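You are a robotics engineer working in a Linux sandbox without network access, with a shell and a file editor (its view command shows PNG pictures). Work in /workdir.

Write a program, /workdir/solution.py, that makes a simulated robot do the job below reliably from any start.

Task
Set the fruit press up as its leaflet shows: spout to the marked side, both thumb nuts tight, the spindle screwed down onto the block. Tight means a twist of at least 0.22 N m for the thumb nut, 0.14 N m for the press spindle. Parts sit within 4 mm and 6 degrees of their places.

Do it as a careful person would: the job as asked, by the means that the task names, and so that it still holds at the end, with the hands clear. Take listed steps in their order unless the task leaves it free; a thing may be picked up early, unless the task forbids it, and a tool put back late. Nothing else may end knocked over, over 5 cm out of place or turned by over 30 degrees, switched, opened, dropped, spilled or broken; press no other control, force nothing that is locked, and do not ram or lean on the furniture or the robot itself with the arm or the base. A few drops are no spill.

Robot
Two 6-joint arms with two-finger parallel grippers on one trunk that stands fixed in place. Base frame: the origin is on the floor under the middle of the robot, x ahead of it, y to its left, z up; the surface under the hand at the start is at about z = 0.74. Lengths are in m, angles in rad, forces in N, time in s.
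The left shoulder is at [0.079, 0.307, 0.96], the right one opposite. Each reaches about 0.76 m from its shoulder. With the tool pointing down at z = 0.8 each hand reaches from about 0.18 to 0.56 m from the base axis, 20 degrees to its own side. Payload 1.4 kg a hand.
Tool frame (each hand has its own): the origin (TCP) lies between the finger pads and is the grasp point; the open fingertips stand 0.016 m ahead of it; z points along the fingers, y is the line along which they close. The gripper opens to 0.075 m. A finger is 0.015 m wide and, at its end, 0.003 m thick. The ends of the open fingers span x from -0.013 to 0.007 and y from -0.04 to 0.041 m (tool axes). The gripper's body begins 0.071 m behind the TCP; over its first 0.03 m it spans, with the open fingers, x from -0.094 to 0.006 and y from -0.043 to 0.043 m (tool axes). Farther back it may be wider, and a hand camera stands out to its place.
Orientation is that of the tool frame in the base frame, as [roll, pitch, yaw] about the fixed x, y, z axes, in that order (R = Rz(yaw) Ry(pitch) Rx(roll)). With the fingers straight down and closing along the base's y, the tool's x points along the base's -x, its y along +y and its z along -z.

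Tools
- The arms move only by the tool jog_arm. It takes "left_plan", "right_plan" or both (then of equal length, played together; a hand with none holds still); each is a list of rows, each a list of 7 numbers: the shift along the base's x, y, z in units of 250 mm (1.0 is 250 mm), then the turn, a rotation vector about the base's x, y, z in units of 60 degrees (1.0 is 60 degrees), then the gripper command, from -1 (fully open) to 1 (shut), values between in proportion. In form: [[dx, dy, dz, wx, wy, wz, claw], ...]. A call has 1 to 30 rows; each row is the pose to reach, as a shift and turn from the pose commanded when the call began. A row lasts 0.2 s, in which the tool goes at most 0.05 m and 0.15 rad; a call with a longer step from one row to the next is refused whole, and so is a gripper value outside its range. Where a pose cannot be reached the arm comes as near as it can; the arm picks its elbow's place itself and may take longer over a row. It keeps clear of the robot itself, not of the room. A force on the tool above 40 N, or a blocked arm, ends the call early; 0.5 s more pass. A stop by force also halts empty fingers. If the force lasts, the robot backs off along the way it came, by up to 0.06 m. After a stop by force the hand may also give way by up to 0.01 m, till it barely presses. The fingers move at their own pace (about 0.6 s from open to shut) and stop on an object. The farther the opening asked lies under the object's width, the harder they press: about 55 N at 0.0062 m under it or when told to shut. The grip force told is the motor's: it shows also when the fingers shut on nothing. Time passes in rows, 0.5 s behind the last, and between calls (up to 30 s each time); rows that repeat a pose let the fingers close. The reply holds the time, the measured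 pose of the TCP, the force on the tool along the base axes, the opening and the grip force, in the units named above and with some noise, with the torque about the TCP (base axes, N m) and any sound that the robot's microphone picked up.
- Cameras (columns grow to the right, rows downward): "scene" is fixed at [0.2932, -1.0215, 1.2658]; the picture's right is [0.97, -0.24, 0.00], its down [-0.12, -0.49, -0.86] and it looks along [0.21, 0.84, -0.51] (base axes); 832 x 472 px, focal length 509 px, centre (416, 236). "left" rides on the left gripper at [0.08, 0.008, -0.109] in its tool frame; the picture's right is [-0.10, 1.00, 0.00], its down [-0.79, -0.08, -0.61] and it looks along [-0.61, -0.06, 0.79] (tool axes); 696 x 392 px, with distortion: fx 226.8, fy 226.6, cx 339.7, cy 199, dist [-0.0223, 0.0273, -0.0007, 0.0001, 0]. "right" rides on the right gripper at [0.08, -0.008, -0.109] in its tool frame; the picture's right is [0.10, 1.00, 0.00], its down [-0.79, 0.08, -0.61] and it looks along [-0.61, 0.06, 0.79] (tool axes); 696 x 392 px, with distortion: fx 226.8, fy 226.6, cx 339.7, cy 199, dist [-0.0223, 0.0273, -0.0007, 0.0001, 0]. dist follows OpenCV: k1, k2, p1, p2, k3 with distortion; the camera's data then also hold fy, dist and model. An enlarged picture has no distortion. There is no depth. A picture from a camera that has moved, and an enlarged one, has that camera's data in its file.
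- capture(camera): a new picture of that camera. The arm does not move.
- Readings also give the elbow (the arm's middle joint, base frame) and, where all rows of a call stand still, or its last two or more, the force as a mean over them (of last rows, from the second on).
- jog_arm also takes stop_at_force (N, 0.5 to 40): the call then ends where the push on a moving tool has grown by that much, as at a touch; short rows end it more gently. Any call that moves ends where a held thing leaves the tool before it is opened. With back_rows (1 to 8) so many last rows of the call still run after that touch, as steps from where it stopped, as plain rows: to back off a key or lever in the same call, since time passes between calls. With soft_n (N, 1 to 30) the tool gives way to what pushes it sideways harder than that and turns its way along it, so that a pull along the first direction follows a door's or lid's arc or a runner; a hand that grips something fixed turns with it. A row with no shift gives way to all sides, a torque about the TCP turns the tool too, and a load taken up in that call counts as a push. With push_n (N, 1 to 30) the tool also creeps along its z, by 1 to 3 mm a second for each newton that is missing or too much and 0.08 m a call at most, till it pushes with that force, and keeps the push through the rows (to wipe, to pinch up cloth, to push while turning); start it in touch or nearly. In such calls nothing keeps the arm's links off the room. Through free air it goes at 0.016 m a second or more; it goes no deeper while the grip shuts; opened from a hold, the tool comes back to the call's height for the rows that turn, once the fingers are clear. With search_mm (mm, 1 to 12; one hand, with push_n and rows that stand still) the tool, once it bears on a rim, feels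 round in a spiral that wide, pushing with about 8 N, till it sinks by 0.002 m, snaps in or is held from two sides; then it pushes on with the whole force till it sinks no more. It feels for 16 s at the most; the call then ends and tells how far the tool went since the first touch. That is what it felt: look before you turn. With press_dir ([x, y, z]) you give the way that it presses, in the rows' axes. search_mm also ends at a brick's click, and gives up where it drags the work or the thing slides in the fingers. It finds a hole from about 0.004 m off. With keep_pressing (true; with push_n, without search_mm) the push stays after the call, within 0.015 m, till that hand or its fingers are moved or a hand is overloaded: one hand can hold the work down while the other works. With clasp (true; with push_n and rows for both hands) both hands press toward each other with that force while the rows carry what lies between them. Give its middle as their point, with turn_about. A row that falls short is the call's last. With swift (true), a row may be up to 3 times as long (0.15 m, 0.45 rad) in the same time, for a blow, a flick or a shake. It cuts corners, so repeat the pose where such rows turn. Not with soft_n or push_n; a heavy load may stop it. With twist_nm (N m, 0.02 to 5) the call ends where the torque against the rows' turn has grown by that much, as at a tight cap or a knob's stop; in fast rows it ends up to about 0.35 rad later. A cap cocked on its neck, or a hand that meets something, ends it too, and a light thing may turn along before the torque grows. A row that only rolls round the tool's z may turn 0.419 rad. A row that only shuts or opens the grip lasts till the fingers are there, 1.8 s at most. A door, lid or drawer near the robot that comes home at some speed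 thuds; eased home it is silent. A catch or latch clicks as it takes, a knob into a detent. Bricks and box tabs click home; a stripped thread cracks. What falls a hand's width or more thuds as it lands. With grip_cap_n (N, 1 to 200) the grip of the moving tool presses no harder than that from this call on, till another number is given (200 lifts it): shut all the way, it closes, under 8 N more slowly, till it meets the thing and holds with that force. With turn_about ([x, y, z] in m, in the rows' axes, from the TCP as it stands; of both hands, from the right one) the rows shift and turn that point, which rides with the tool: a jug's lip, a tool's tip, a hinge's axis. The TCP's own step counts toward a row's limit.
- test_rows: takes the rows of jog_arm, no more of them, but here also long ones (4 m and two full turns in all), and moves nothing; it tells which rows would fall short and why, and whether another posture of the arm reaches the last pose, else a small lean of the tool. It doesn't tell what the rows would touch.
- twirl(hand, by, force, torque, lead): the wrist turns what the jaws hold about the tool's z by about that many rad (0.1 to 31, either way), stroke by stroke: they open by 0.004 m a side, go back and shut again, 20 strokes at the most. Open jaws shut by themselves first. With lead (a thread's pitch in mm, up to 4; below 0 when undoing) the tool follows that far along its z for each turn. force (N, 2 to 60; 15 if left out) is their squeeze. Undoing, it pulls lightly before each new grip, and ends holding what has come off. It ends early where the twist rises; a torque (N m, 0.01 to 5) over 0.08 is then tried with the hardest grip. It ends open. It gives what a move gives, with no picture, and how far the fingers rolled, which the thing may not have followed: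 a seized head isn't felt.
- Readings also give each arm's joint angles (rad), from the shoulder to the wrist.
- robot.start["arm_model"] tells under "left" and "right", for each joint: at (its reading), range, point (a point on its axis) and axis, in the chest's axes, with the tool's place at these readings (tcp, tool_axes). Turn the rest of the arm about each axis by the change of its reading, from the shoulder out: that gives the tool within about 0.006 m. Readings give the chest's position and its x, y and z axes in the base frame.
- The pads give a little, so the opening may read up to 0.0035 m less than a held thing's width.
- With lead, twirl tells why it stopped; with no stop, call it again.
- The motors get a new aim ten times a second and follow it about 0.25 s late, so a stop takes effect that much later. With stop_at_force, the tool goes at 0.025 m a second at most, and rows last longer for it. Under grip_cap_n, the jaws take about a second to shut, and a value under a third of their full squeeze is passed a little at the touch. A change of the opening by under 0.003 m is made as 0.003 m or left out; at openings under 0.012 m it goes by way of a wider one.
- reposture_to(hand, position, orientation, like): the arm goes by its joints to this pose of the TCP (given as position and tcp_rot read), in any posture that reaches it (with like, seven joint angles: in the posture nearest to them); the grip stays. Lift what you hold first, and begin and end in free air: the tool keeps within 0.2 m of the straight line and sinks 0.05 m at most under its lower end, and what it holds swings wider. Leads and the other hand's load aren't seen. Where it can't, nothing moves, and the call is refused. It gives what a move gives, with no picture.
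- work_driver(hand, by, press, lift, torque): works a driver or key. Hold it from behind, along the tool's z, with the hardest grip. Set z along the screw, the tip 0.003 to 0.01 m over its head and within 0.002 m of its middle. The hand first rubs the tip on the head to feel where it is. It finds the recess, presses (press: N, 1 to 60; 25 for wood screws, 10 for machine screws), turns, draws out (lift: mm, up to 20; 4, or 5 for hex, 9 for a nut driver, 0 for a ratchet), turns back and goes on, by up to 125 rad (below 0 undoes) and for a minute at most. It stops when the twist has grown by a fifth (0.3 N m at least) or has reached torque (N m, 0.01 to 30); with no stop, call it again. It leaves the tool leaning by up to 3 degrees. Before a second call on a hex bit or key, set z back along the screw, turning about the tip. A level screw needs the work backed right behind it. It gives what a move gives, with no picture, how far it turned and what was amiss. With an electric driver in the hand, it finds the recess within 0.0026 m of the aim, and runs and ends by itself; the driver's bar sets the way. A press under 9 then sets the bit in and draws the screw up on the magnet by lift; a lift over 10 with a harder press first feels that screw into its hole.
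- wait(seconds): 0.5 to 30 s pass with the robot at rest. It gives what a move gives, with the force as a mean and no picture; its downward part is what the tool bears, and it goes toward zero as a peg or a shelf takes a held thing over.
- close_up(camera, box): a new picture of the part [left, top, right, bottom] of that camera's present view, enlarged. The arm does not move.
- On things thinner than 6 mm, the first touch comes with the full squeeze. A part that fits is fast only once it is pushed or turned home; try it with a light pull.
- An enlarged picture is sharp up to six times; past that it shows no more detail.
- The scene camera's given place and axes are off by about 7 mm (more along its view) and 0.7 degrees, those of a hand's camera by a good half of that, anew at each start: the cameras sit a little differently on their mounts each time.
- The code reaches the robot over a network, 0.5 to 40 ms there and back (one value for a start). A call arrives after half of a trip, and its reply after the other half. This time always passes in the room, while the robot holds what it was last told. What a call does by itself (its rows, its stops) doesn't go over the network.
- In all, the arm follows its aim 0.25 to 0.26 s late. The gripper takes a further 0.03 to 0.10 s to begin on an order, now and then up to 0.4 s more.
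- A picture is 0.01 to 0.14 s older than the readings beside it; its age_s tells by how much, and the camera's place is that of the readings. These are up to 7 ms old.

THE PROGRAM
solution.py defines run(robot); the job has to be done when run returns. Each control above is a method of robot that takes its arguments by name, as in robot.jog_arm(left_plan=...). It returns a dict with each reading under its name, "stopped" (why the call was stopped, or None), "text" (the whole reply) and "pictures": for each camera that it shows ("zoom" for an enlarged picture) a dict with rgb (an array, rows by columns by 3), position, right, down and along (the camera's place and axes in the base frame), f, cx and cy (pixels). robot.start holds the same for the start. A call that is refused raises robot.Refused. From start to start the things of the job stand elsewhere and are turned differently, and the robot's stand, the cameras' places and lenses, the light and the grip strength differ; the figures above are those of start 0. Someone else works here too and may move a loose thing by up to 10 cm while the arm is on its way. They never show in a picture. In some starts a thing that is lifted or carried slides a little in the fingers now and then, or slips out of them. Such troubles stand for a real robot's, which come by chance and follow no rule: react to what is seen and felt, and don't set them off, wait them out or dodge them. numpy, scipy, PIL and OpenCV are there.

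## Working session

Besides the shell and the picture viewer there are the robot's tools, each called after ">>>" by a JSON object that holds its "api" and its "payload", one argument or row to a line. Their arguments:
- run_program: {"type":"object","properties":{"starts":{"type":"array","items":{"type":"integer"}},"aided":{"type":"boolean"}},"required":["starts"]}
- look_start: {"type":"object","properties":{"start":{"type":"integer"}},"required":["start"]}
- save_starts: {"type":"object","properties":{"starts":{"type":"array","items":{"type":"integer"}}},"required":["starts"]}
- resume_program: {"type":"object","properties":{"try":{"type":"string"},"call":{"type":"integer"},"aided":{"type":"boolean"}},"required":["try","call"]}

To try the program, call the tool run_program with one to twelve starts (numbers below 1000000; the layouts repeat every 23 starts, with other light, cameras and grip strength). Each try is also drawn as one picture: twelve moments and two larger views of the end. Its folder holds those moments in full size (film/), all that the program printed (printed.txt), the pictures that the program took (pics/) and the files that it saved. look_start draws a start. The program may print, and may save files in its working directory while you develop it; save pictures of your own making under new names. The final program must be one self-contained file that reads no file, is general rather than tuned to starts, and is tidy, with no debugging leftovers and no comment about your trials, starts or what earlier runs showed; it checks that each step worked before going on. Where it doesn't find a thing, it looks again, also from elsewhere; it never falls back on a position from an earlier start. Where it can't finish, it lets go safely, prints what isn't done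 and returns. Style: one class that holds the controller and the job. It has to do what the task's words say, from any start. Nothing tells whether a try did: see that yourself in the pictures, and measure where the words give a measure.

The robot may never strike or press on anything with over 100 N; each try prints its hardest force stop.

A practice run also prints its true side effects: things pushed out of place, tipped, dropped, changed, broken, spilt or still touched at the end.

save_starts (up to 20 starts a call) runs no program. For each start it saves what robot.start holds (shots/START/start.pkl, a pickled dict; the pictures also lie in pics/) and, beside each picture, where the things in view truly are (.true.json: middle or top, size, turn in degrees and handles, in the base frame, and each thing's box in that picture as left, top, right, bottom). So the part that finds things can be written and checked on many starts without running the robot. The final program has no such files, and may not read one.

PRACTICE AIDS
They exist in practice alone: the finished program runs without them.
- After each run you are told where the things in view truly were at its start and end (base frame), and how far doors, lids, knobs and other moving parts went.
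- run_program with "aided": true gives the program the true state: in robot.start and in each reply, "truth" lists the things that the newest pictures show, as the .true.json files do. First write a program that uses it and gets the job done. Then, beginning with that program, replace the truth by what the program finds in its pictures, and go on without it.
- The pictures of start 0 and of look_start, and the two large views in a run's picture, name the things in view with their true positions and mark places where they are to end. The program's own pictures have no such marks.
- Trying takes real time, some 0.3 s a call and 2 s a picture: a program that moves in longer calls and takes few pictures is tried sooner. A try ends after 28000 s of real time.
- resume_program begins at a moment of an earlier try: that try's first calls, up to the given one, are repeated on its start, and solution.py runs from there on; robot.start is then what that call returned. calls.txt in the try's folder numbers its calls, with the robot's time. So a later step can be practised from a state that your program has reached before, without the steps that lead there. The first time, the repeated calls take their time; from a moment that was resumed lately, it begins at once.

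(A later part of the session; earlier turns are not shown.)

>>> {"api": "run_program", "payload": {
  "starts": [1100,1101,1102,1103,1104,1105,1106,1107,1108,1109,1120,1121]
}}

```text
start 1100: the program ran to its end; ended at 1794 s after 1220 calls; force stops 0; side effects: none; picture: runs/055_start1100/film.png
truly, at the start (base frame, m): juice pan middle [0.514, 0.3, 0.751], turned -63.0 degrees; slatted press basket middle [0.667, -0.15, 0.782], turned -179.0 degrees; pressing plate middle [0.5, 0.531, 0.754], turned -180.0 degrees; packing block middle [0.355, 0.08, 0.756], turned 135.0 degrees; cross beam middle [0.607, -0.339, 0.751], turned 122.0 degrees; thumb nut middle [0.474, -0.19, 0.793], turned -111.0 degrees; thumb nut middle [0.456, -0.236, 0.793], turned -111.0 degrees; press spindle middle [0.32, -0.334, 0.748], turned 113.0 degrees; spindle rest middle [0.454, -0.241, 0.761], turned -111.0 degrees; press frame middle [0.545, 0.05, 0.833], turned -90.0 degrees
truly, at the end (base frame, m): juice pan middle [0.513, 0.046, 0.777], turned -99.0 degrees; slatted press basket middle [0.528, 0.043, 0.812], turned 169.0 degrees; pressing plate middle [0.527, 0.044, 0.846], turned 135.0 degrees; packing block middle [0.526, 0.044, 0.86], turned -159.0 degrees; cross beam middle [0.529, 0.041, 0.907], turned -99.0 degrees; thumb nut middle [0.514, -0.044, 0.929], turned -37.0 degrees; thumb nut middle [0.542, 0.13, 0.929], turned -18.0 degrees; press spindle middle [0.529, 0.041, 0.925], turned 98.0 degrees; spindle rest middle [0.454, -0.241, 0.761], turned -111.0 degrees
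Trying again: the pan is not where it was
Trying again: stopped in row 4 (right hand): the held thing left the tool; the commanded pose is now the measured one
The press is set up.

start 1101: the program ran to its end; ended at 632 s after 638 calls; force stops 0; side effects: none; picture: runs/055_start1101/film.png
truly, at the start (base frame, m): juice pan middle [0.533, 0.136, 0.751], turned 171.0 degrees; slatted press basket middle [0.376, -0.244, 0.782], turned 158.0 degrees; pressing plate middle [0.345, 0.303, 0.754], turned 57.0 degrees; packing block middle [0.684, 0.369, 0.756], turned -25.0 degrees; cross beam middle [0.704, -0.408, 0.751], turned -20.0 degrees; thumb nut middle [0.5, -0.399, 0.793], turned -83.0 degrees; thumb nut middle [0.506, -0.449, 0.793], turned -83.0 degrees; press spindle middle [0.349, -0.472, 0.748], turned -50.0 degrees; press frame middle [0.545, -0.1, 0.833], turned -90.0 degrees; spindle rest middle [0.507, -0.454, 0.761], turned -83.0 degrees
truly, at the end (base frame, m): juice pan middle [0.529, -0.101, 0.777], turned -90.0 degrees; slatted press basket middle [0.545, -0.1, 0.812], turned -108.0 degrees; pressing plate middle [0.544, -0.1, 0.846], turned 24.0 degrees; packing block middle [0.544, -0.101, 0.86], turned -65.0 degrees; cross beam middle [0.712, -0.497, 0.751], turned -19.0 degrees; thumb nut middle [0.5, -0.399, 0.793], turned -83.0 degrees; thumb nut middle [0.506, -0.449, 0.793], turned -83.0 degrees; press spindle middle [0.349, -0.472, 0.748], turned -50.0 degrees; spindle rest middle [0.507, -0.454, 0.761], turned -83.0 degrees
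Trying again: stopped in row 6 (right hand): the held thing left the tool; the commanded pose is now the measured one
Trying again: the beam is not where it was
Giving up: no hand can reach the beam. Not done: beam, nut 1, nut 2, spindle.

start 1102: the program ran to its end; ended at 1660 s after 1147 calls; force stops 0; side effects: none; picture: runs/055_start1102/film.png
truly, at the start (base frame, m): juice pan middle [0.515, 0.243, 0.751], turned -94.0 degrees; slatted press basket middle [0.45, -0.235, 0.782], turned -104.0 degrees; pressing plate middle [0.512, 0.417, 0.754], turned -30.0 degrees; packing block middle [0.704, 0.216, 0.756], turned 149.0 degrees; cross beam middle [0.652, -0.258, 0.751], turned -90.0 degrees; thumb nut middle [0.392, -0.35, 0.793], turned -83.0 degrees; thumb nut middle [0.398, -0.4, 0.793], turned -83.0 degrees; press spindle middle [0.436, -0.485, 0.748], turned 114.0 degrees; press frame middle [0.545, 0.0, 0.833], turned -90.0 degrees; spindle rest middle [0.399, -0.405, 0.761], turned -83.0 degrees
truly, at the end (base frame, m): juice pan middle [0.53, 0.0, 0.777], turned -90.0 degrees; slatted press basket middle [0.546, 0.0, 0.812], turned -34.0 degrees; pressing plate middle [0.545, -0.001, 0.846], turned -39.0 degrees; packing block middle [0.545, 0.0, 0.86], turned 159.0 degrees; cross beam middle [0.546, -0.001, 0.907], turned 90.0 degrees; thumb nut middle [0.545, 0.088, 0.929], turned 122.0 degrees; thumb nut middle [0.545, -0.088, 0.929], turned 103.0 degrees; press spindle middle [0.546, -0.001, 0.925], turned 93.0 degrees; spindle rest middle [0.399, -0.405, 0.761], turned -83.0 degrees
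The press is set up.

start 1103: the program ran to its end; ended at 549 s after 464 calls; force stops 0; side effects: none; picture: runs/055_start1103/film.png
truly, at the start (base frame, m): juice pan middle [0.439, 0.224, 0.751], turned 156.0 degrees; slatted press basket middle [0.453, -0.254, 0.782], turned -153.0 degrees; pressing plate middle [0.438, 0.415, 0.754], turned 19.0 degrees; packing block middle [0.657, 0.187, 0.756], turned -16.0 degrees; cross beam middle [0.622, -0.353, 0.751], turned -60.0 degrees; thumb nut middle [0.304, -0.252, 0.793], turned -78.0 degrees; thumb nut middle [0.315, -0.301, 0.793], turned -78.0 degrees; press spindle middle [0.488, -0.604, 0.748], turned 127.0 degrees; spindle rest middle [0.316, -0.306, 0.761], turned -78.0 degrees; press frame middle [0.495, -0.05, 0.833], turned -90.0 degrees
truly, at the end (base frame, m): juice pan middle [0.479, -0.05, 0.777], turned -90.0 degrees; slatted press basket middle [0.496, -0.05, 0.812], turned -157.0 degrees; pressing plate middle [0.495, -0.051, 0.846], turned 14.0 degrees; packing block middle [0.495, -0.05, 0.86], turned -27.0 degrees; cross beam middle [0.211, -0.244, 0.751], turned -110.0 degrees; thumb nut middle [0.304, -0.252, 0.793], turned -78.0 degrees; thumb nut middle [0.315, -0.301, 0.793], turned -78.0 degrees; press spindle middle [0.488, -0.604, 0.748], turned 127.0 degrees; spindle rest middle [0.316, -0.306, 0.761], turned -78.0 degrees
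Trying again: something holds the right hand up
Trying again: stopped in row 11 (right hand): the arm was blocked; the commanded pose is now the measured one
Trying again: the beam is not in the fingers
Giving up: no hand can reach the beam. Not done: beam, nut 1, nut 2, spindle.

start 1104: the program ran to its end; ended at 1550 s after 1077 calls; force stops 0; side effects: none; picture: runs/055_start1104/film.png
truly, at the start (base frame, m): juice pan middle [0.585, 0.087, 0.751], turned 95.0 degrees; slatted press basket middle [0.268, -0.245, 0.782], turned 64.0 degrees; pressing plate middle [0.386, 0.117, 0.754], turned 71.0 degrees; packing block middle [0.557, 0.216, 0.756], turned -173.0 degrees; cross beam middle [0.598, -0.392, 0.751], turned 86.0 degrees; thumb nut middle [0.458, -0.339, 0.793], turned -67.0 degrees; thumb nut middle [0.478, -0.385, 0.793], turned -67.0 degrees; press spindle middle [0.401, -0.564, 0.748], turned 15.0 degrees; spindle rest middle [0.48, -0.39, 0.761], turned -67.0 degrees
truly, at the end (base frame, m): juice pan middle [0.479, -0.149, 0.777], turned -88.0 degrees; slatted press basket middle [0.495, -0.15, 0.812], turned -87.0 degrees; pressing plate middle [0.495, -0.149, 0.846], turned 22.0 degrees; packing block middle [0.495, -0.15, 0.86], turned -160.0 degrees; cross beam middle [0.495, -0.15, 0.907], turned -90.0 degrees; thumb nut middle [0.495, -0.062, 0.929], turned 99.0 degrees; thumb nut middle [0.495, -0.238, 0.929], turned 33.0 degrees; press spindle middle [0.495, -0.15, 0.925], turned 74.0 degrees; spindle rest middle [0.48, -0.39, 0.761], turned -67.0 degrees; clay seedling pot middle [0.05, 0.705, 0.964], turned 0.0 degrees; press frame middle [0.495, -0.15, 0.833], turned -90.0 degrees
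The press is set up.

start 1105: the program ran to its end; ended at 1572 s after 1089 calls; force stops 0; side effects: none; picture: runs/055_start1105/film.png
truly, at the start (base frame, m): juice pan middle [0.594, 0.182, 0.751], turned -115.0 degrees; slatted press basket middle [0.315, -0.275, 0.782], turned -157.0 degrees; pressing plate middle [0.391, 0.279, 0.754], turned -104.0 degrees; packing block middle [0.257, 0.062, 0.756], turned 93.0 degrees; cross beam middle [0.659, -0.235, 0.751], turned -84.0 degrees; thumb nut middle [0.331, -0.389, 0.793], turned -74.0 degrees; thumb nut middle [0.345, -0.437, 0.793], turned -74.0 degrees; press spindle middle [0.467, -0.442, 0.748], turned 36.0 degrees; spindle rest middle [0.346, -0.442, 0.761], turned -74.0 degrees; press frame middle [0.495, -0.1, 0.833], turned -90.0 degrees
truly, at the end (base frame, m): juice pan middle [0.479, -0.098, 0.777], turned -90.0 degrees; slatted press basket middle [0.495, -0.099, 0.812], turned -30.0 degrees; pressing plate middle [0.495, -0.101, 0.846], turned 168.0 degrees; packing block middle [0.494, -0.102, 0.86], turned -7.0 degrees; cross beam middle [0.496, -0.101, 0.907], turned -90.0 degrees; thumb nut middle [0.495, -0.188, 0.929], turned -14.0 degrees; thumb nut middle [0.495, -0.012, 0.929], turned 147.0 degrees; press spindle middle [0.496, -0.101, 0.925], turned 86.0 degrees; spindle rest middle [0.346, -0.442, 0.761], turned -74.0 degrees; press frame middle [0.495, -0.1, 0.833], turned -90.0 degrees
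Trying again: the beam is not where it was
The press is set up.

start 1106: the program ran to its end; ended at 1574 s after 1081 calls; force stops 0; side effects: none; picture: runs/055_start1106/film.png
truly, at the start (base frame, m): juice pan middle [0.582, 0.252, 0.751], turned 44.0 degrees; slatted press basket middle [0.541, -0.216, 0.782], turned 11.0 degrees; pressing plate middle [0.505, 0.474, 0.754], turned -31.0 degrees; packing block middle [0.344, 0.115, 0.756], turned 156.0 degrees; cross beam middle [0.309, -0.531, 0.751], turned -163.0 degrees; thumb nut middle [0.362, -0.27, 0.793], turned -83.0 degrees; thumb nut middle [0.368, -0.319, 0.793], turned -83.0 degrees; press spindle middle [0.493, -0.414, 0.748], turned 34.0 degrees; spindle rest middle [0.369, -0.324, 0.761], turned -83.0 degrees; press frame middle [0.495, 0.0, 0.833], turned -90.0 degrees
truly, at the end (base frame, m): juice pan middle [0.479, 0.0, 0.777], turned -89.0 degrees; slatted press basket middle [0.496, 0.0, 0.812], turned -2.0 degrees; pressing plate middle [0.495, 0.0, 0.846], turned -66.0 degrees; packing block middle [0.495, 0.001, 0.86], turned -148.0 degrees; cross beam middle [0.495, 0.0, 0.907], turned -90.0 degrees; thumb nut middle [0.495, -0.088, 0.929], turned 16.0 degrees; thumb nut middle [0.495, 0.088, 0.929], turned 5.0 degrees; press spindle middle [0.495, 0.0, 0.925], turned 97.0 degrees; spindle rest middle [0.369, -0.324, 0.761], turned -83.0 degrees
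Trying again: the block is not where it was
The press is set up.

start 1107: the program ran to its end; ended at 1679 s after 1140 calls; force stops 0; side effects: none; picture: runs/055_start1107/film.png
truly, at the start (base frame, m): juice pan middle [0.295, 0.297, 0.751], turned 125.0 degrees; slatted press basket middle [0.572, -0.16, 0.782], turned -126.0 degrees; pressing plate middle [0.453, 0.484, 0.754], turned -131.0 degrees; packing block middle [0.704, 0.29, 0.756], turned 38.0 degrees; cross beam middle [0.603, -0.337, 0.751], turned 173.0 degrees; thumb nut middle [0.346, -0.253, 0.793], turned -75.0 degrees; thumb nut middle [0.359, -0.302, 0.793], turned -75.0 degrees; press spindle middle [0.252, -0.03, 0.748], turned -115.0 degrees; spindle rest middle [0.36, -0.306, 0.761], turned -75.0 degrees; press frame middle [0.495, 0.05, 0.833], turned -90.0 degrees
truly, at the end (base frame, m): juice pan middle [0.479, 0.049, 0.777], turned -90.0 degrees; slatted press basket middle [0.495, 0.049, 0.812], turned -139.0 degrees; pressing plate middle [0.496, 0.05, 0.846], turned -147.0 degrees; packing block middle [0.496, 0.051, 0.86], turned 38.0 degrees; cross beam middle [0.496, 0.049, 0.907], turned -90.0 degrees; thumb nut middle [0.495, 0.138, 0.929], turned 45.0 degrees; thumb nut middle [0.495, -0.038, 0.929], turned 42.0 degrees; press spindle middle [0.496, 0.049, 0.925], turned 84.0 degrees; spindle rest middle [0.36, -0.306, 0.761], turned -75.0 degrees
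Trying again: stopped in row 6 (right hand): the held thing left the tool; the commanded pose is now the measured one
The press is set up.

start 1108: the program ran to its end; ended at 1620 s after 1121 calls; force stops 0; side effects: none; picture: runs/055_start1108/film.png
truly, at the start (base frame, m): juice pan middle [0.544, 0.128, 0.751], turned -102.0 degrees; slatted press basket middle [0.403, -0.308, 0.782], turned -73.0 degrees; pressing plate middle [0.465, 0.358, 0.754], turned 38.0 degrees; packing block middle [0.389, 0.068, 0.756], turned 151.0 degrees; cross beam middle [0.621, -0.428, 0.751], turned 65.0 degrees; thumb nut middle [0.488, -0.434, 0.793], turned -87.0 degrees; thumb nut middle [0.49, -0.484, 0.793], turned -87.0 degrees; press spindle middle [0.344, -0.46, 0.748], turned 156.0 degrees; press frame middle [0.495, -0.1, 0.833], turned -90.0 degrees; spindle rest middle [0.49, -0.489, 0.761], turned -87.0 degrees; clay seedling pot middle [0.05, 0.755, 0.964], turned 0.0 degrees
truly, at the end (base frame, m): juice pan middle [0.478, -0.101, 0.777], turned -89.0 degrees; slatted press basket middle [0.495, -0.101, 0.812], turned -65.0 degrees; pressing plate middle [0.495, -0.1, 0.846], turned 39.0 degrees; packing block middle [0.495, -0.099, 0.86], turned 156.0 degrees; cross beam middle [0.494, -0.1, 0.907], turned -90.0 degrees; thumb nut middle [0.495, -0.012, 0.929], turned 117.0 degrees; thumb nut middle [0.495, -0.188, 0.929], turned 39.0 degrees; press spindle middle [0.494, -0.1, 0.925], turned 88.0 degrees; spindle rest middle [0.49, -0.489, 0.761], turned -87.0 degrees; press frame middle [0.495, -0.1, 0.833], turned -90.0 degrees
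Trying again: the basket is not where it was
The press is set up.

start 1109: the program ran to its end; ended at 1534 s after 1066 calls; force stops 0; side effects: none; picture: runs/055_start1109/film.png
truly, at the start (base frame, m): juice pan middle [0.222, 0.685, 0.751], turned 42.0 degrees; slatted press basket middle [0.743, 0.174, 0.782], turned -141.0 degrees; pressing plate middle [0.053, 0.5, 0.754], turned 89.0 degrees; packing block middle [0.152, 0.592, 0.756], turned 120.0 degrees; cross beam middle [0.603, 0.385, 0.751], turned 147.0 degrees; thumb nut middle [0.486, 0.077, 0.793], turned -70.0 degrees; thumb nut middle [0.503, 0.03, 0.793], turned -70.0 degrees; press spindle middle [0.533, 0.195, 0.748], turned -118.0 degrees; spindle rest middle [0.504, 0.025, 0.761], turned -70.0 degrees; press frame middle [0.385, 0.385, 0.833], turned -45.0 degrees
truly, at the end (base frame, m): juice pan middle [0.374, 0.375, 0.777], turned -45.0 degrees; slatted press basket middle [0.386, 0.386, 0.812], turned -82.0 degrees; pressing plate middle [0.385, 0.385, 0.846], turned 107.0 degrees; packing block middle [0.386, 0.385, 0.86], turned 131.0 degrees; cross beam middle [0.384, 0.386, 0.907], turned 135.0 degrees; thumb nut middle [0.323, 0.448, 0.929], turned 114.0 degrees; thumb nut middle [0.448, 0.323, 0.929], turned 69.0 degrees; press spindle middle [0.384, 0.386, 0.925], turned 146.0 degrees; press frame middle [0.385, 0.385, 0.833], turned -45.0 degrees
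The press is set up.

start 1120: the program ran to its end; ended at 1609 s after 1157 calls; force stops 0; side effects: none; picture: runs/055_start1120/film.png
truly, at the start (base frame, m): juice pan middle [0.425, 0.205, 0.751], turned -89.0 degrees; slatted press basket middle [0.495, -0.198, 0.782], turned -85.0 degrees; pressing plate middle [0.282, 0.375, 0.754], turned -29.0 degrees; packing block middle [0.511, 0.434, 0.756], turned 114.0 degrees; cross beam middle [0.642, -0.358, 0.751], turned -4.0 degrees; thumb nut middle [0.365, -0.279, 0.793], turned -108.0 degrees; thumb nut middle [0.349, -0.327, 0.793], turned -108.0 degrees; press spindle middle [0.604, -0.18, 0.748], turned -180.0 degrees; spindle rest middle [0.348, -0.331, 0.761], turned -108.0 degrees; press frame middle [0.495, 0.0, 0.833], turned -90.0 degrees
truly, at the end (base frame, m): juice pan middle [0.478, 0.0, 0.777], turned -90.0 degrees; slatted press basket middle [0.495, 0.001, 0.812], turned -87.0 degrees; pressing plate middle [0.496, 0.001, 0.846], turned -144.0 degrees; packing block middle [0.497, 0.001, 0.86], turned 49.0 degrees; cross beam middle [0.495, 0.0, 0.907], turned 90.0 degrees; thumb nut middle [0.495, -0.088, 0.929], turned -13.0 degrees; thumb nut middle [0.495, 0.088, 0.929], turned -11.0 degrees; press spindle middle [0.495, 0.0, 0.925], turned 97.0 degrees; spindle rest middle [0.348, -0.331, 0.761], turned -108.0 degrees
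The press is set up.

start 1121: the program ran to its end; ended at 1842 s after 1283 calls; force stops 0; side effects: none; picture: runs/055_start1121/film.png
truly, at the start (base frame, m): juice pan middle [0.466, 0.184, 0.751], turned -69.0 degrees; slatted press basket middle [0.492, -0.249, 0.782], turned 173.0 degrees; pressing plate middle [0.359, 0.359, 0.754], turned -123.0 degrees; packing block middle [0.611, 0.34, 0.756], turned -110.0 degrees; cross beam middle [0.648, -0.385, 0.751], turned -99.0 degrees; thumb nut middle [0.424, -0.381, 0.793], turned -115.0 degrees; thumb nut middle [0.403, -0.426, 0.793], turned -115.0 degrees; press spindle middle [0.565, -0.443, 0.748], turned -33.0 degrees; spindle rest middle [0.401, -0.431, 0.761], turned -115.0 degrees; press frame middle [0.545, -0.05, 0.833], turned -90.0 degrees
truly, at the end (base frame, m): juice pan middle [0.51, -0.053, 0.777], turned -81.0 degrees; slatted press basket middle [0.526, -0.049, 0.812], turned -170.0 degrees; pressing plate middle [0.527, -0.05, 0.846], turned -107.0 degrees; packing block middle [0.526, -0.05, 0.86], turned -124.0 degrees; cross beam middle [0.528, -0.052, 0.907], turned -81.0 degrees; thumb nut middle [0.54, -0.138, 0.929], turned -35.0 degrees; thumb nut middle [0.513, 0.036, 0.929], turned -3.0 degrees; press spindle middle [0.528, -0.052, 0.925], turned 103.0 degrees; spindle rest middle [0.401, -0.431, 0.761], turned -115.0 degrees
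Trying again: there is no way for the beam
The press is set up.
```

View /workdir/runs/055_start1101/film.png

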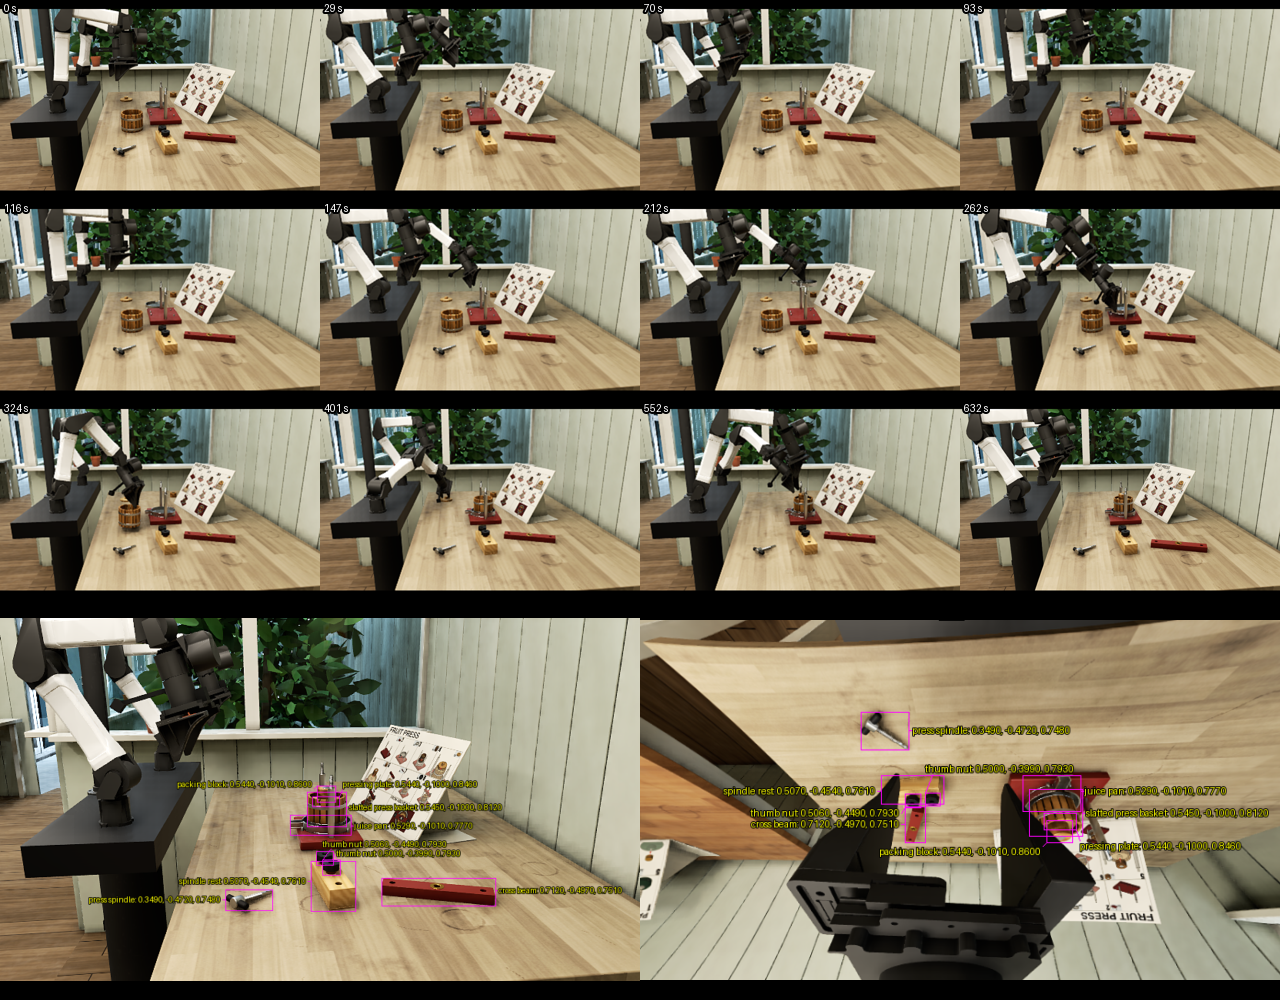

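View /workdir/runs/055_start1103/film.png

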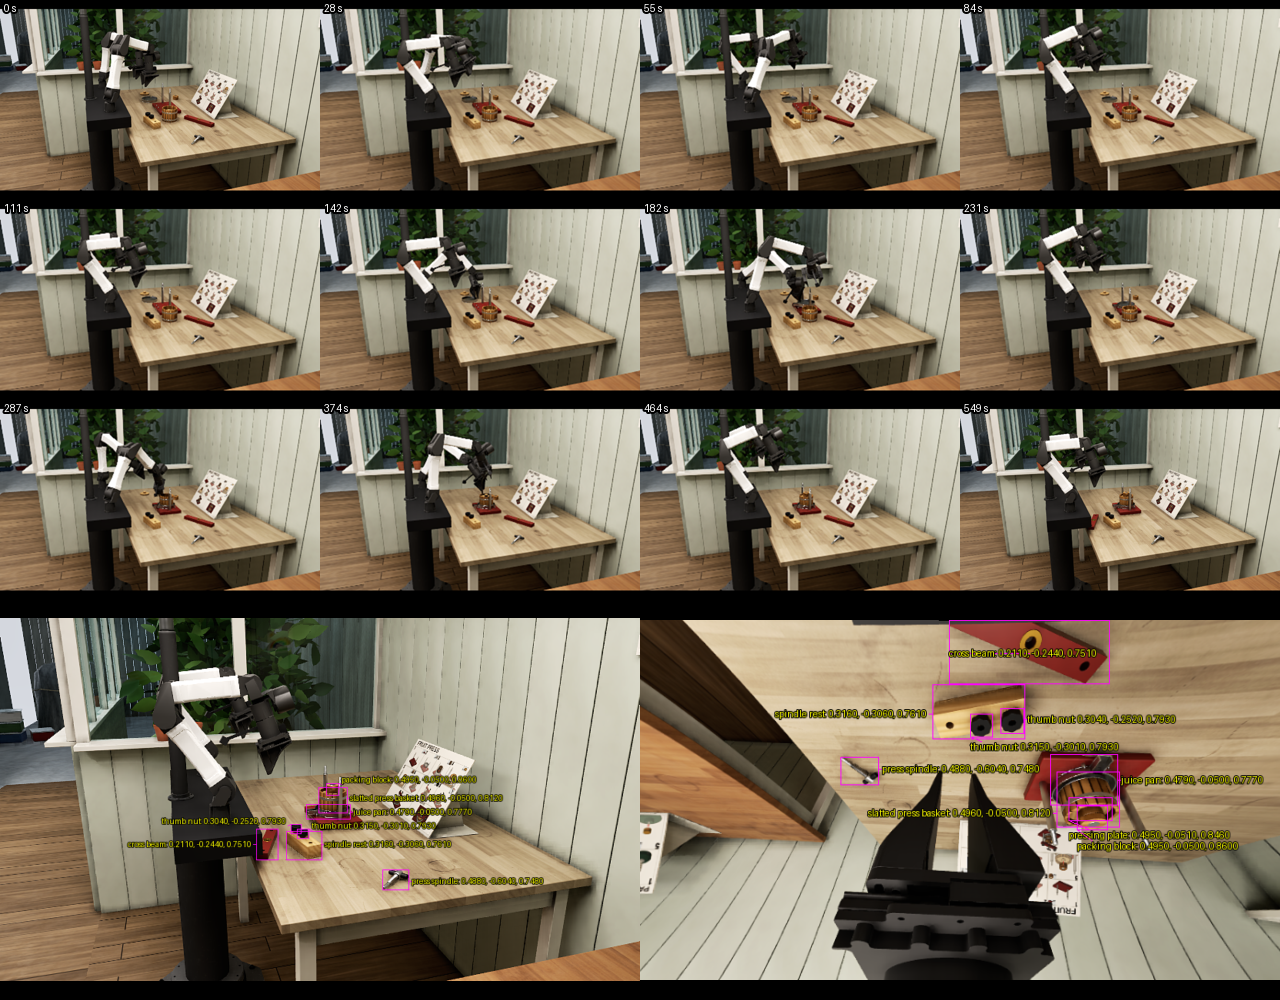

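```bash
cd /workdir; tail -75 runs/055_start1103/calls.txt | cut -c1-200 | paste - - - | column -t | cut -c1-200; ls runs/055_start1103 runs/055_start1103/film; ls runs/055_start1103/pics | tail -30
```

```text
runs/055_start1103:
calls.txt
film
film.png
pics
printed.txt
solution.py

runs/055_start1103/film:
00_0s.png
01_28s.png
02_55s.png
03_84s.png
04_111s.png
05_142s.png
06_182s.png
07_231s.png
08_287s.png
09_374s.png
10_464s.png
11_549s.png
462_zoom.json
462_zoom.png
463_zoom.json
463_zoom.png
466_zoom.json
466_zoom.png
468_zoom.json
468_zoom.png
479_zoom.json
479_zoom.png
486_zoom.json
486_zoom.png
488_zoom.json
488_zoom.png
489_zoom.json
489_zoom.png
497_zoom.json
497_zoom.png
498_zoom.json
498_zoom.png
499_zoom.json
499_zoom.png
502_zoom.json
502_zoom.png
503_zoom.json
503_zoom.png
504_zoom.json
504_zoom.png
507_zoom.json
507_zoom.pngbash: column: command not found
```

```bash
cd /workdir; tail -66 runs/055_start1103/calls.txt | paste - - - ; ls runs/055_start1103/pics/*.png | tail -32 | xargs -n1 basename | tr '\n' ' '; cat dev/mont.py; cat runs/055_start1103/pics/479_zoom.json | head -c 900
```

```text
399 440.3 s jog_arm	400 441.1 s jog_arm	401 441.8 s jog_arm
402 442.5 s jog_arm	403 443.9 s jog_arm	404 445.0 s jog_arm
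405 447.0 s jog_arm	406 447.0 s close_up	407 447.1 s close_up
408 447.2 s close_up	409 447.2 s close_up	410 451.5 s jog_arm
411 451.6 s close_up	412 451.6 s close_up	413 456.0 s jog_arm
414 460.2 s jog_arm	415 462.0 s jog_arm	416 462.0 s close_up
417 463.8 s jog_arm	418 463.9 s close_up	419 463.9 s close_up
420 464.0 s close_up	421 464.1 s close_up	422 466.7 s jog_arm
423 471.9 s jog_arm	424 471.9 s close_up	425 473.5 s jog_arm
426 473.6 s close_up	427 475.1 s jog_arm	428 475.9 s jog_arm
429 476.6 s jog_arm	430 477.4 s jog_arm	431 478.1 s jog_arm
432 478.9 s jog_arm	433 480.0 s jog_arm	434 481.9 s jog_arm
435 483.7 s jog_arm	436 485.0 s jog_arm	437 485.0 s close_up
438 490.4 s jog_arm	439 492.4 s jog_arm	440 494.7 s jog_arm
441 498.9 s jog_arm	442 500.2 s jog_arm	443 500.2 s close_up
444 503.5 s jog_arm	445 503.5 s close_up	446 503.7 s close_up
447 511.1 s jog_arm	448 512.4 s jog_arm	449 513.5 s jog_arm
450 515.1 s jog_arm	451 517.9 s jog_arm	452 523.0 s jog_arm
453 523.0 s close_up	454 523.1 s close_up	455 523.8 s close_up
456 529.5 s jog_arm	457 534.0 s jog_arm	458 534.0 s close_up
459 534.2 s close_up	460 535.1 s close_up	461 540.2 s jog_arm
462 543.3 s jog_arm	463 543.4 s close_up	464 549.0 s jog_arm
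424_zoom.png 425_zoom.png 432_zoom.png 433_zoom.png 434_zoom.png 435_zoom.png 438_zoom.png 439_zoom.png 447_zoom.png 448_zoom.png 449_zoom.png 450_zoom.png 452_zoom.png 453_zoom.png 457_zoom.png 460_zoom.png 461_zoom.png 462_zoom.png 463_zoom.png 466_zoom.png 468_zoom.png 479_zoom.png 486_zoom.png 488_zoom.png 489_zoom.png 497_zoom.png 498_zoom.png 499_zoom.png 502_zoom.png 503_zoom.png 504_zoom.png 507_zoom.png import sys,cv2,numpy as np
def mont(ims,cols,out,scale=1):
    ims=[cv2.imread(i) if isinstance(i,str) else i for i in ims]
    ims=[cv2.resize(i,None,fx=scale,fy=scale,interpolation=cv2.INTER_AREA if scale<1 else cv2.INTER_CUBIC) if scale!=1 else i for i in ims]
    H=max(i.shape[0] for i in ims);W=max(i.shape[1] for i in ims); rows=-(-len(ims)//cols)
    M=np.zeros((H*rows,W*cols,3),np.uint8)
    for k,i in enumerate(ims): M[k//cols*H:k//cols*H+i.shape[0],k%cols*W:k%cols*W+i.shape[1]]=i
    cv2.imwrite(out,M)
if __name__=='__main__': mont(sys.argv[3:],int(sys.argv[1]),'/tmp/m.png',float(sys.argv[2]))
{"position": [0.6177, -0.3374, 0.9262], "right": [-0.8348, -0.5486, 0.0461], "down": [-0.5337, 0.8271, 0.1765], "along": [-0.135, 0.1228, -0.9832], "f": 224.8, "cx": 343.3, "cy": 197.2, "age_s": 0.04}
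```

```bash
cd /workdir/runs/055_start1103/pics; python /workdir/dev/mont.py 3 0.6 466_zoom.png 468_zoom.png 479_zoom.png 486_zoom.png 488_zoom.png 489_zoom.png 497_zoom.png 498_zoom.png 499_zoom.png 502_zoom.png 503_zoom.png 507_zoom.png; for n in 468 479 486 488 489; do cat ${n}_zoom.json | cut -c1-170; echo; done
```

```text
{"position": [0.6095, -0.3206, 0.9145], "right": [-0.8315, -0.554, 0.041], "down": [-0.5401, 0.8234, 0.174], "along": [-0.1301, 0.1225, -0.9839], "f": 231.2, "cx": 339.8,

{"position": [0.6177, -0.3374, 0.9262], "right": [-0.8348, -0.5486, 0.0461], "down": [-0.5337, 0.8271, 0.1765], "along": [-0.135, 0.1228, -0.9832], "f": 224.8, "cx": 343.

{"position": [0.161, -0.1738, 1.0692], "right": [-0.7641, 0.6312, -0.1334], "down": [0.61, 0.7742, 0.1691], "along": [0.21, 0.0478, -0.9766], "f": 224.8, "cx": 343.3, "cy

{"position": [0.1564, -0.1906, 1.0496], "right": [-0.6271, 0.7478, -0.218], "down": [0.6736, 0.6611, 0.3304], "along": [0.3911, 0.0604, -0.9183], "f": 224.8, "cx": 343.3,

{"position": [0.1531, -0.1875, 1.0513], "right": [-0.6019, 0.7766, -0.1863], "down": [0.7095, 0.627, 0.3216], "along": [0.3665, 0.0614, -0.9284], "f": 224.8, "cx": 343.3,
```

View /tmp/m.png

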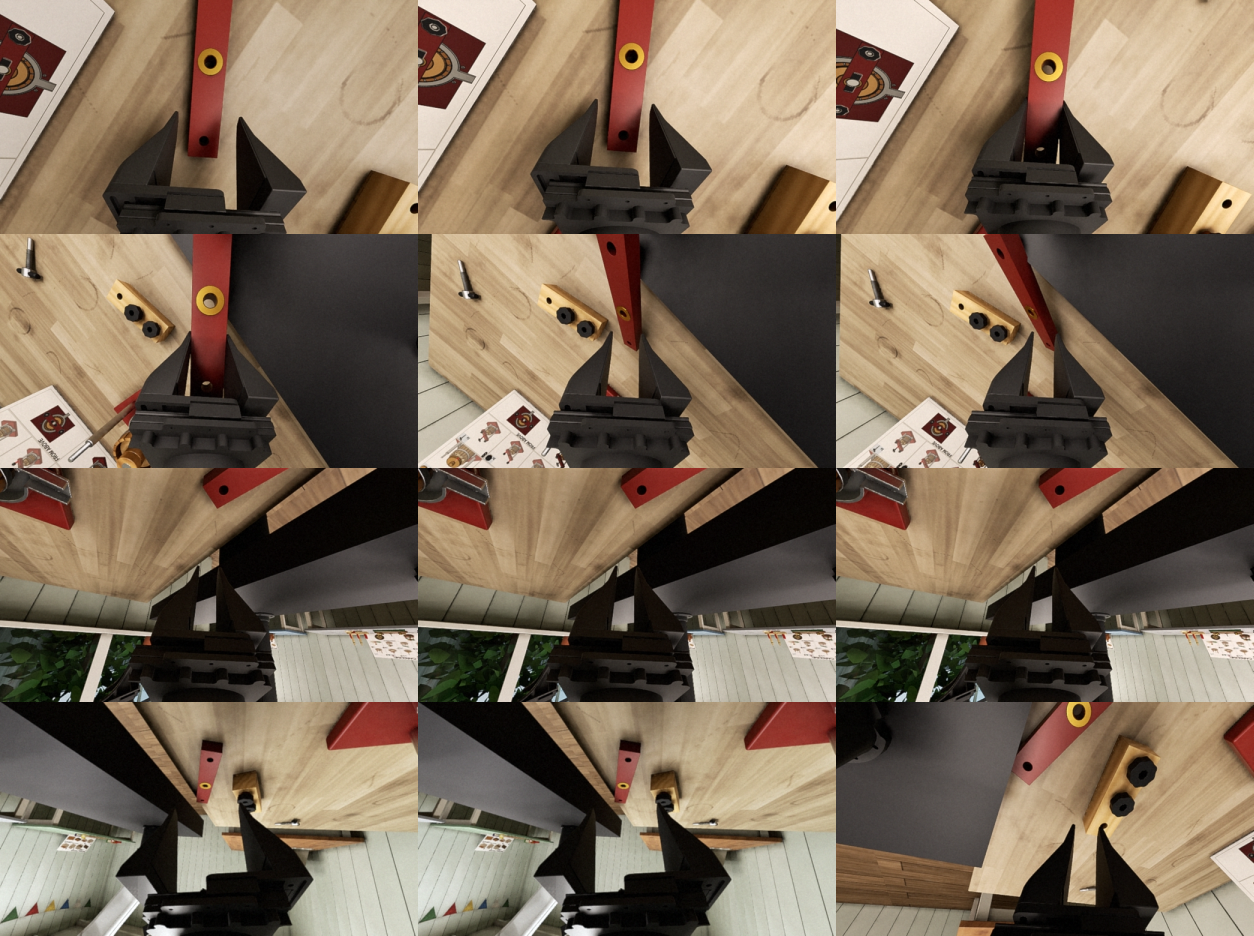

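```bash
cd /workdir; grep -n "TRUNK\|WALL" src/*.py; sed -n 1,149p src/c_arm.py
```

```text
src/c_arm.py:47:TRUNK = shape(box((-0.08, -0.46, 0.8), (0.183, 0.46, 0.868)) + tube(0.035, 0.8, 1.6, place=shift(x=-0.02)))
src/c_arm.py:48:WALL = shape(box((-3, 0, -3), (3, 3, 3)))
src/f_hands.py:60:        return bodies + [(TRUNK, EYE)]
src/f_hands.py:66:        return self.things(*without) + self.arm(OTHER[hand]) + [(WALL, self.bench @ wall) for wall in walls]
# The arm. Joints: base, shoulder, elbow, wrist pitch, wrist swing, roll.

LINKS = (("z", (0.02, 0, 0)), ("y", (0, 0, 0.264)), ("y", (-0.06, 0, 0.245)),
         ("y", (0, 0, 0.074)), ("x", (0, 0, 0)), ("z", (0.044, 0, 0.1663)))
STRAIGHT = np.arctan2(0.06, 0.245)
STIFF_ELBOW = STRAIGHT + 0.37  # straighter than this, the joints' friction reads as a large force
LOWEST = np.array([-2.5, -1.536, STRAIGHT, -1.536, -1.45, -2.059])
HIGHEST = np.array([2.5, 2.059, 3.054, 1.536, 1.45, 2.059])
# An arm's errors: six zero errors, six sags, the shift and turn of its stand, the turn of its camera.
USUAL_ERRORS = np.array([0] * 6 + [0, 0.03, -0.02, 0.09, 0.07, 0] + [0, 0, 0, 0, -0.015, 0] + [0] * 3)
ERROR_SPREAD = np.array([0.003, 0.015, 0.02, 0.07, 0.04, 0.05, 0.001, 0.015, 0.03, 0.05, 0.07, 0.001,
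                         0.015, 0.007, 0.007, 0.006, 0.009, 0.007, 0.007, 0.007, 0.007])
FULL_GAPE = 0.075
PINCH = np.array([-0.001, 0, 0.009])


def finger(side):
    tip = [(0.006, 0, 0.016), (-0.004, 0, 0.016), (0.006, 0.0035, 0.016), (-0.004, 0.003, 0.016)]
    knee = [(0.007, 0, -0.0145), (-0.034, 0, -0.0145), (0.007, 0.0074, -0.0145), (-0.034, 0.007, -0.0145)]
    root = [(0.007, 0.003, -0.066), (0.007, 0.027, -0.066), (0.007, 0.022, -0.05), (-0.094, 0, -0.066),
            (-0.094, 0.018, -0.066), (-0.094, 0, -0.046), (-0.094, 0.018, -0.046), (-0.045, 0.027, -0.066)]
    return shape(hull(np.multiply(tip + knee, [1, side, 1])) + hull(np.multiply(knee + root, [1, side, 1])))


def fingertips():
    """The outlines of the open fingers as the hand's camera sees them."""
    strokes = [((0.006, 0.0035, 0.015), (0.007, 0.00735, -0.0145), 20),
               ((0.007, 0.00735, -0.0145), (0.007, 0.0133, -0.03), 12),
               ((-0.0025, 0, 0.015), (-0.0209, 0, -0.005), 16),
               ((0.006, 0.0007, 0.016), (0.006, 0.0023, 0.016), 4)]
    return shape([edge for side in (-1, 1) for start, end, count in strokes
                  for edge in line(start, end, count, np.diag([1, side, 1, 1]) @ shift(y=FULL_GAPE / 2))])


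FINGERS = {side: finger(side) for side in (-1, 1)}
FINGERTIPS = fingertips()
ARM_SHAPES = {
    1: shape(tube(0.038, 0.06, 0.29)),
    2: shape(tube(0.035, 0.02, 0.27, place=shift(x=-0.06)) + tube(0.038, -0.03, 0.28, place=turn("y", -STRAIGHT))),
    3: shape(tube(0.036, -0.04, 0.06) + tube(0.038, -0.115, -0.02, place=shift(z=0.07) @ ACROSS)),
    6: shape(box((-0.094, -0.043, -0.086), (0.006, 0.043, -0.06)) + tube(0.03, -0.2, -0.075, place=shift(x=-0.044))
             + tube(0.018, -0.125, -0.075, place=shift(x=-0.086))
             + tube(0.008, -0.02, 0.065, place=shift(z=-0.116) @ ACROSS), pad=0.004),
}
CAMERA_SHAPE = shape(box((-0.015, -0.014, -0.026), (0.015, 0.014, 0.001)), pad=0.004)
GRIPPER, BARE_ARM, LOAD = slice(3, 6), slice(0, 7), slice(7, None)
TRUNK = shape(box((-0.08, -0.46, 0.8), (0.183, 0.46, 0.868)) + tube(0.035, 0.8, 1.6, place=shift(x=-0.02)))
WALL = shape(box((-3, 0, -3), (3, 3, 3)))


def jaw_bodies(tool, gape):
    return [(form, tool @ shift(y=side * gape / 2)) for side, form in FINGERS.items()]


def camera_mount(hand):
    return turn("z", 0.0976 * SIDE[hand]) @ shift(x=0.0805, z=-0.109) @ turn("y", -0.6588) @ turn("z", PI / 2)


def shoulder(hand):
    return shift(0.06, 0.3 * SIDE[hand], 0.96)


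def links(hand, joints):
    """The frames of the six joints and of the tool."""
    pose, frames = shoulder(hand), []
    for index, (axis, reach) in enumerate(LINKS):
        frames.append(pose @ turn(axis, joints[..., index]))
        pose = frames[-1] @ shift(*reach)
    return frames + [pose]


def solve(hand, tool):
    """The joint angles for a tool pose; the elbow comes out straight where it is out of reach."""
    wrist = apply(tool, -np.array(LINKS[5][1]))[..., 0, :] - shoulder(hand)[:3, 3]
    base = np.arctan2(wrist[..., 1], wrist[..., 0])
    axes = turn("z", -base) @ tool
    pitch = np.arctan2(axes[..., 0, 2], axes[..., 2, 2]) % (2 * PI)
    out = np.hypot(wrist[..., 0], wrist[..., 1]) - 0.02 - 0.074 * np.sin(pitch)
    up = wrist[..., 2] - 0.074 * np.cos(pitch)
    upper, fore = 0.264, np.hypot(0.06, 0.245)
    bend = np.arccos(np.clip((out ** 2 + up ** 2 - upper ** 2 - fore ** 2) / (2 * upper * fore), -1, 1))
    lift = np.arctan2(out, up) - np.arctan2(fore * np.sin(bend), upper + fore * np.cos(bend))
    elbow = bend + STRAIGHT
    return np.stack([base, lift, elbow, pitch - lift - elbow, -np.arcsin(np.clip(axes[..., 1, 2], -1, 1)),
                     np.arctan2(axes[..., 1, 0], axes[..., 1, 1])], -1)


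def slack(joints):
    """How far an arm is from its joints' ends and from being stretched, where it can't be steered."""
    return np.minimum(np.minimum(joints - LOWEST, HIGHEST - joints).min(-1), 0.45 * (joints[..., 2] - STRAIGHT) ** 2)


def levers(frames):
    """The lever of the hand's weight about each joint."""
    weight = apply(frames[5], (0, 0, 0.04))[..., 0, :]
    return np.stack([-np.cross(frame[..., :3, "xyz".index(axis)], weight - frame[..., :3, 3])[..., 2]
                     for frame, (axis, _) in zip(frames, LINKS)], -1)


def pinch(point, heading, tilt):
    """The tool pose that pinches a point, jaws level, the fingers tilted toward the heading."""
    return shift(*point) @ turn("z", heading) @ turn("y", PI - np.asarray(tilt)) @ shift(*-PINCH)


def sagged(hand, joints, errors):
    """By how much the joints stand off their readings: zero errors, and sag under the hand's weight."""
    return errors[:6] + errors[6:12] * levers(links(hand, joints))


def stand(hand, errors):
    return nudge(shoulder(hand), errors[12:18]) @ inv(shoulder(hand))


def true_links(hand, joints, errors):
    """The frames of the joints and of the tool where they truly are at these readings."""
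    return stand(hand, errors) @ np.array(links(hand, joints + sagged(hand, joints, errors)))


def clearance(movers, obstacles, floor=TABLE_Z):
    """The room (up to 0.06) that shapes have among obstacles, for each of their stacked poses."""
    points = np.concatenate([apply(poses, form["balls"][:, :3]) for form, poses in movers], -2)
    radii = np.concatenate([form["balls"][:, 3] for form, _ in movers])
    room = np.minimum(points[..., 2] - floor, 0.06 + radii)
    squares = np.einsum("...i,...i", points, points)
    for form, pose in obstacles:
        middle = apply(pose, form["middle"])[0]
        near = squares - 2 * points @ middle + middle @ middle < (form["radius"] + 0.06 + radii) ** 2
        if near.any():
            room[near] = np.minimum(room[near], distance(form, apply(inv(pose), points[near])))
    return (room - radii).min(-1)


def lazy_path(lengths, passable):
    """The shortest way from node 0 to node 1 whose edges are all passable, or None."""
    checked = set()
    while True:
        total, previous = dijkstra(csr_matrix(lengths), indices=1, return_predecessors=True)
        if np.isinf(total[0]):
            return None
        path = [0]
        while path[-1] != 1:
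            path.append(previous[path[-1]])
        fresh = [edge for edge in zip(path, path[1:]) if edge not in checked]
        barred = [edge for edge in fresh if not passable(*edge)]
        if not barred:
            return path
        checked.update(fresh)
        for a, b in barred:
            lengths[a, b] = lengths[b, a] = 0
```

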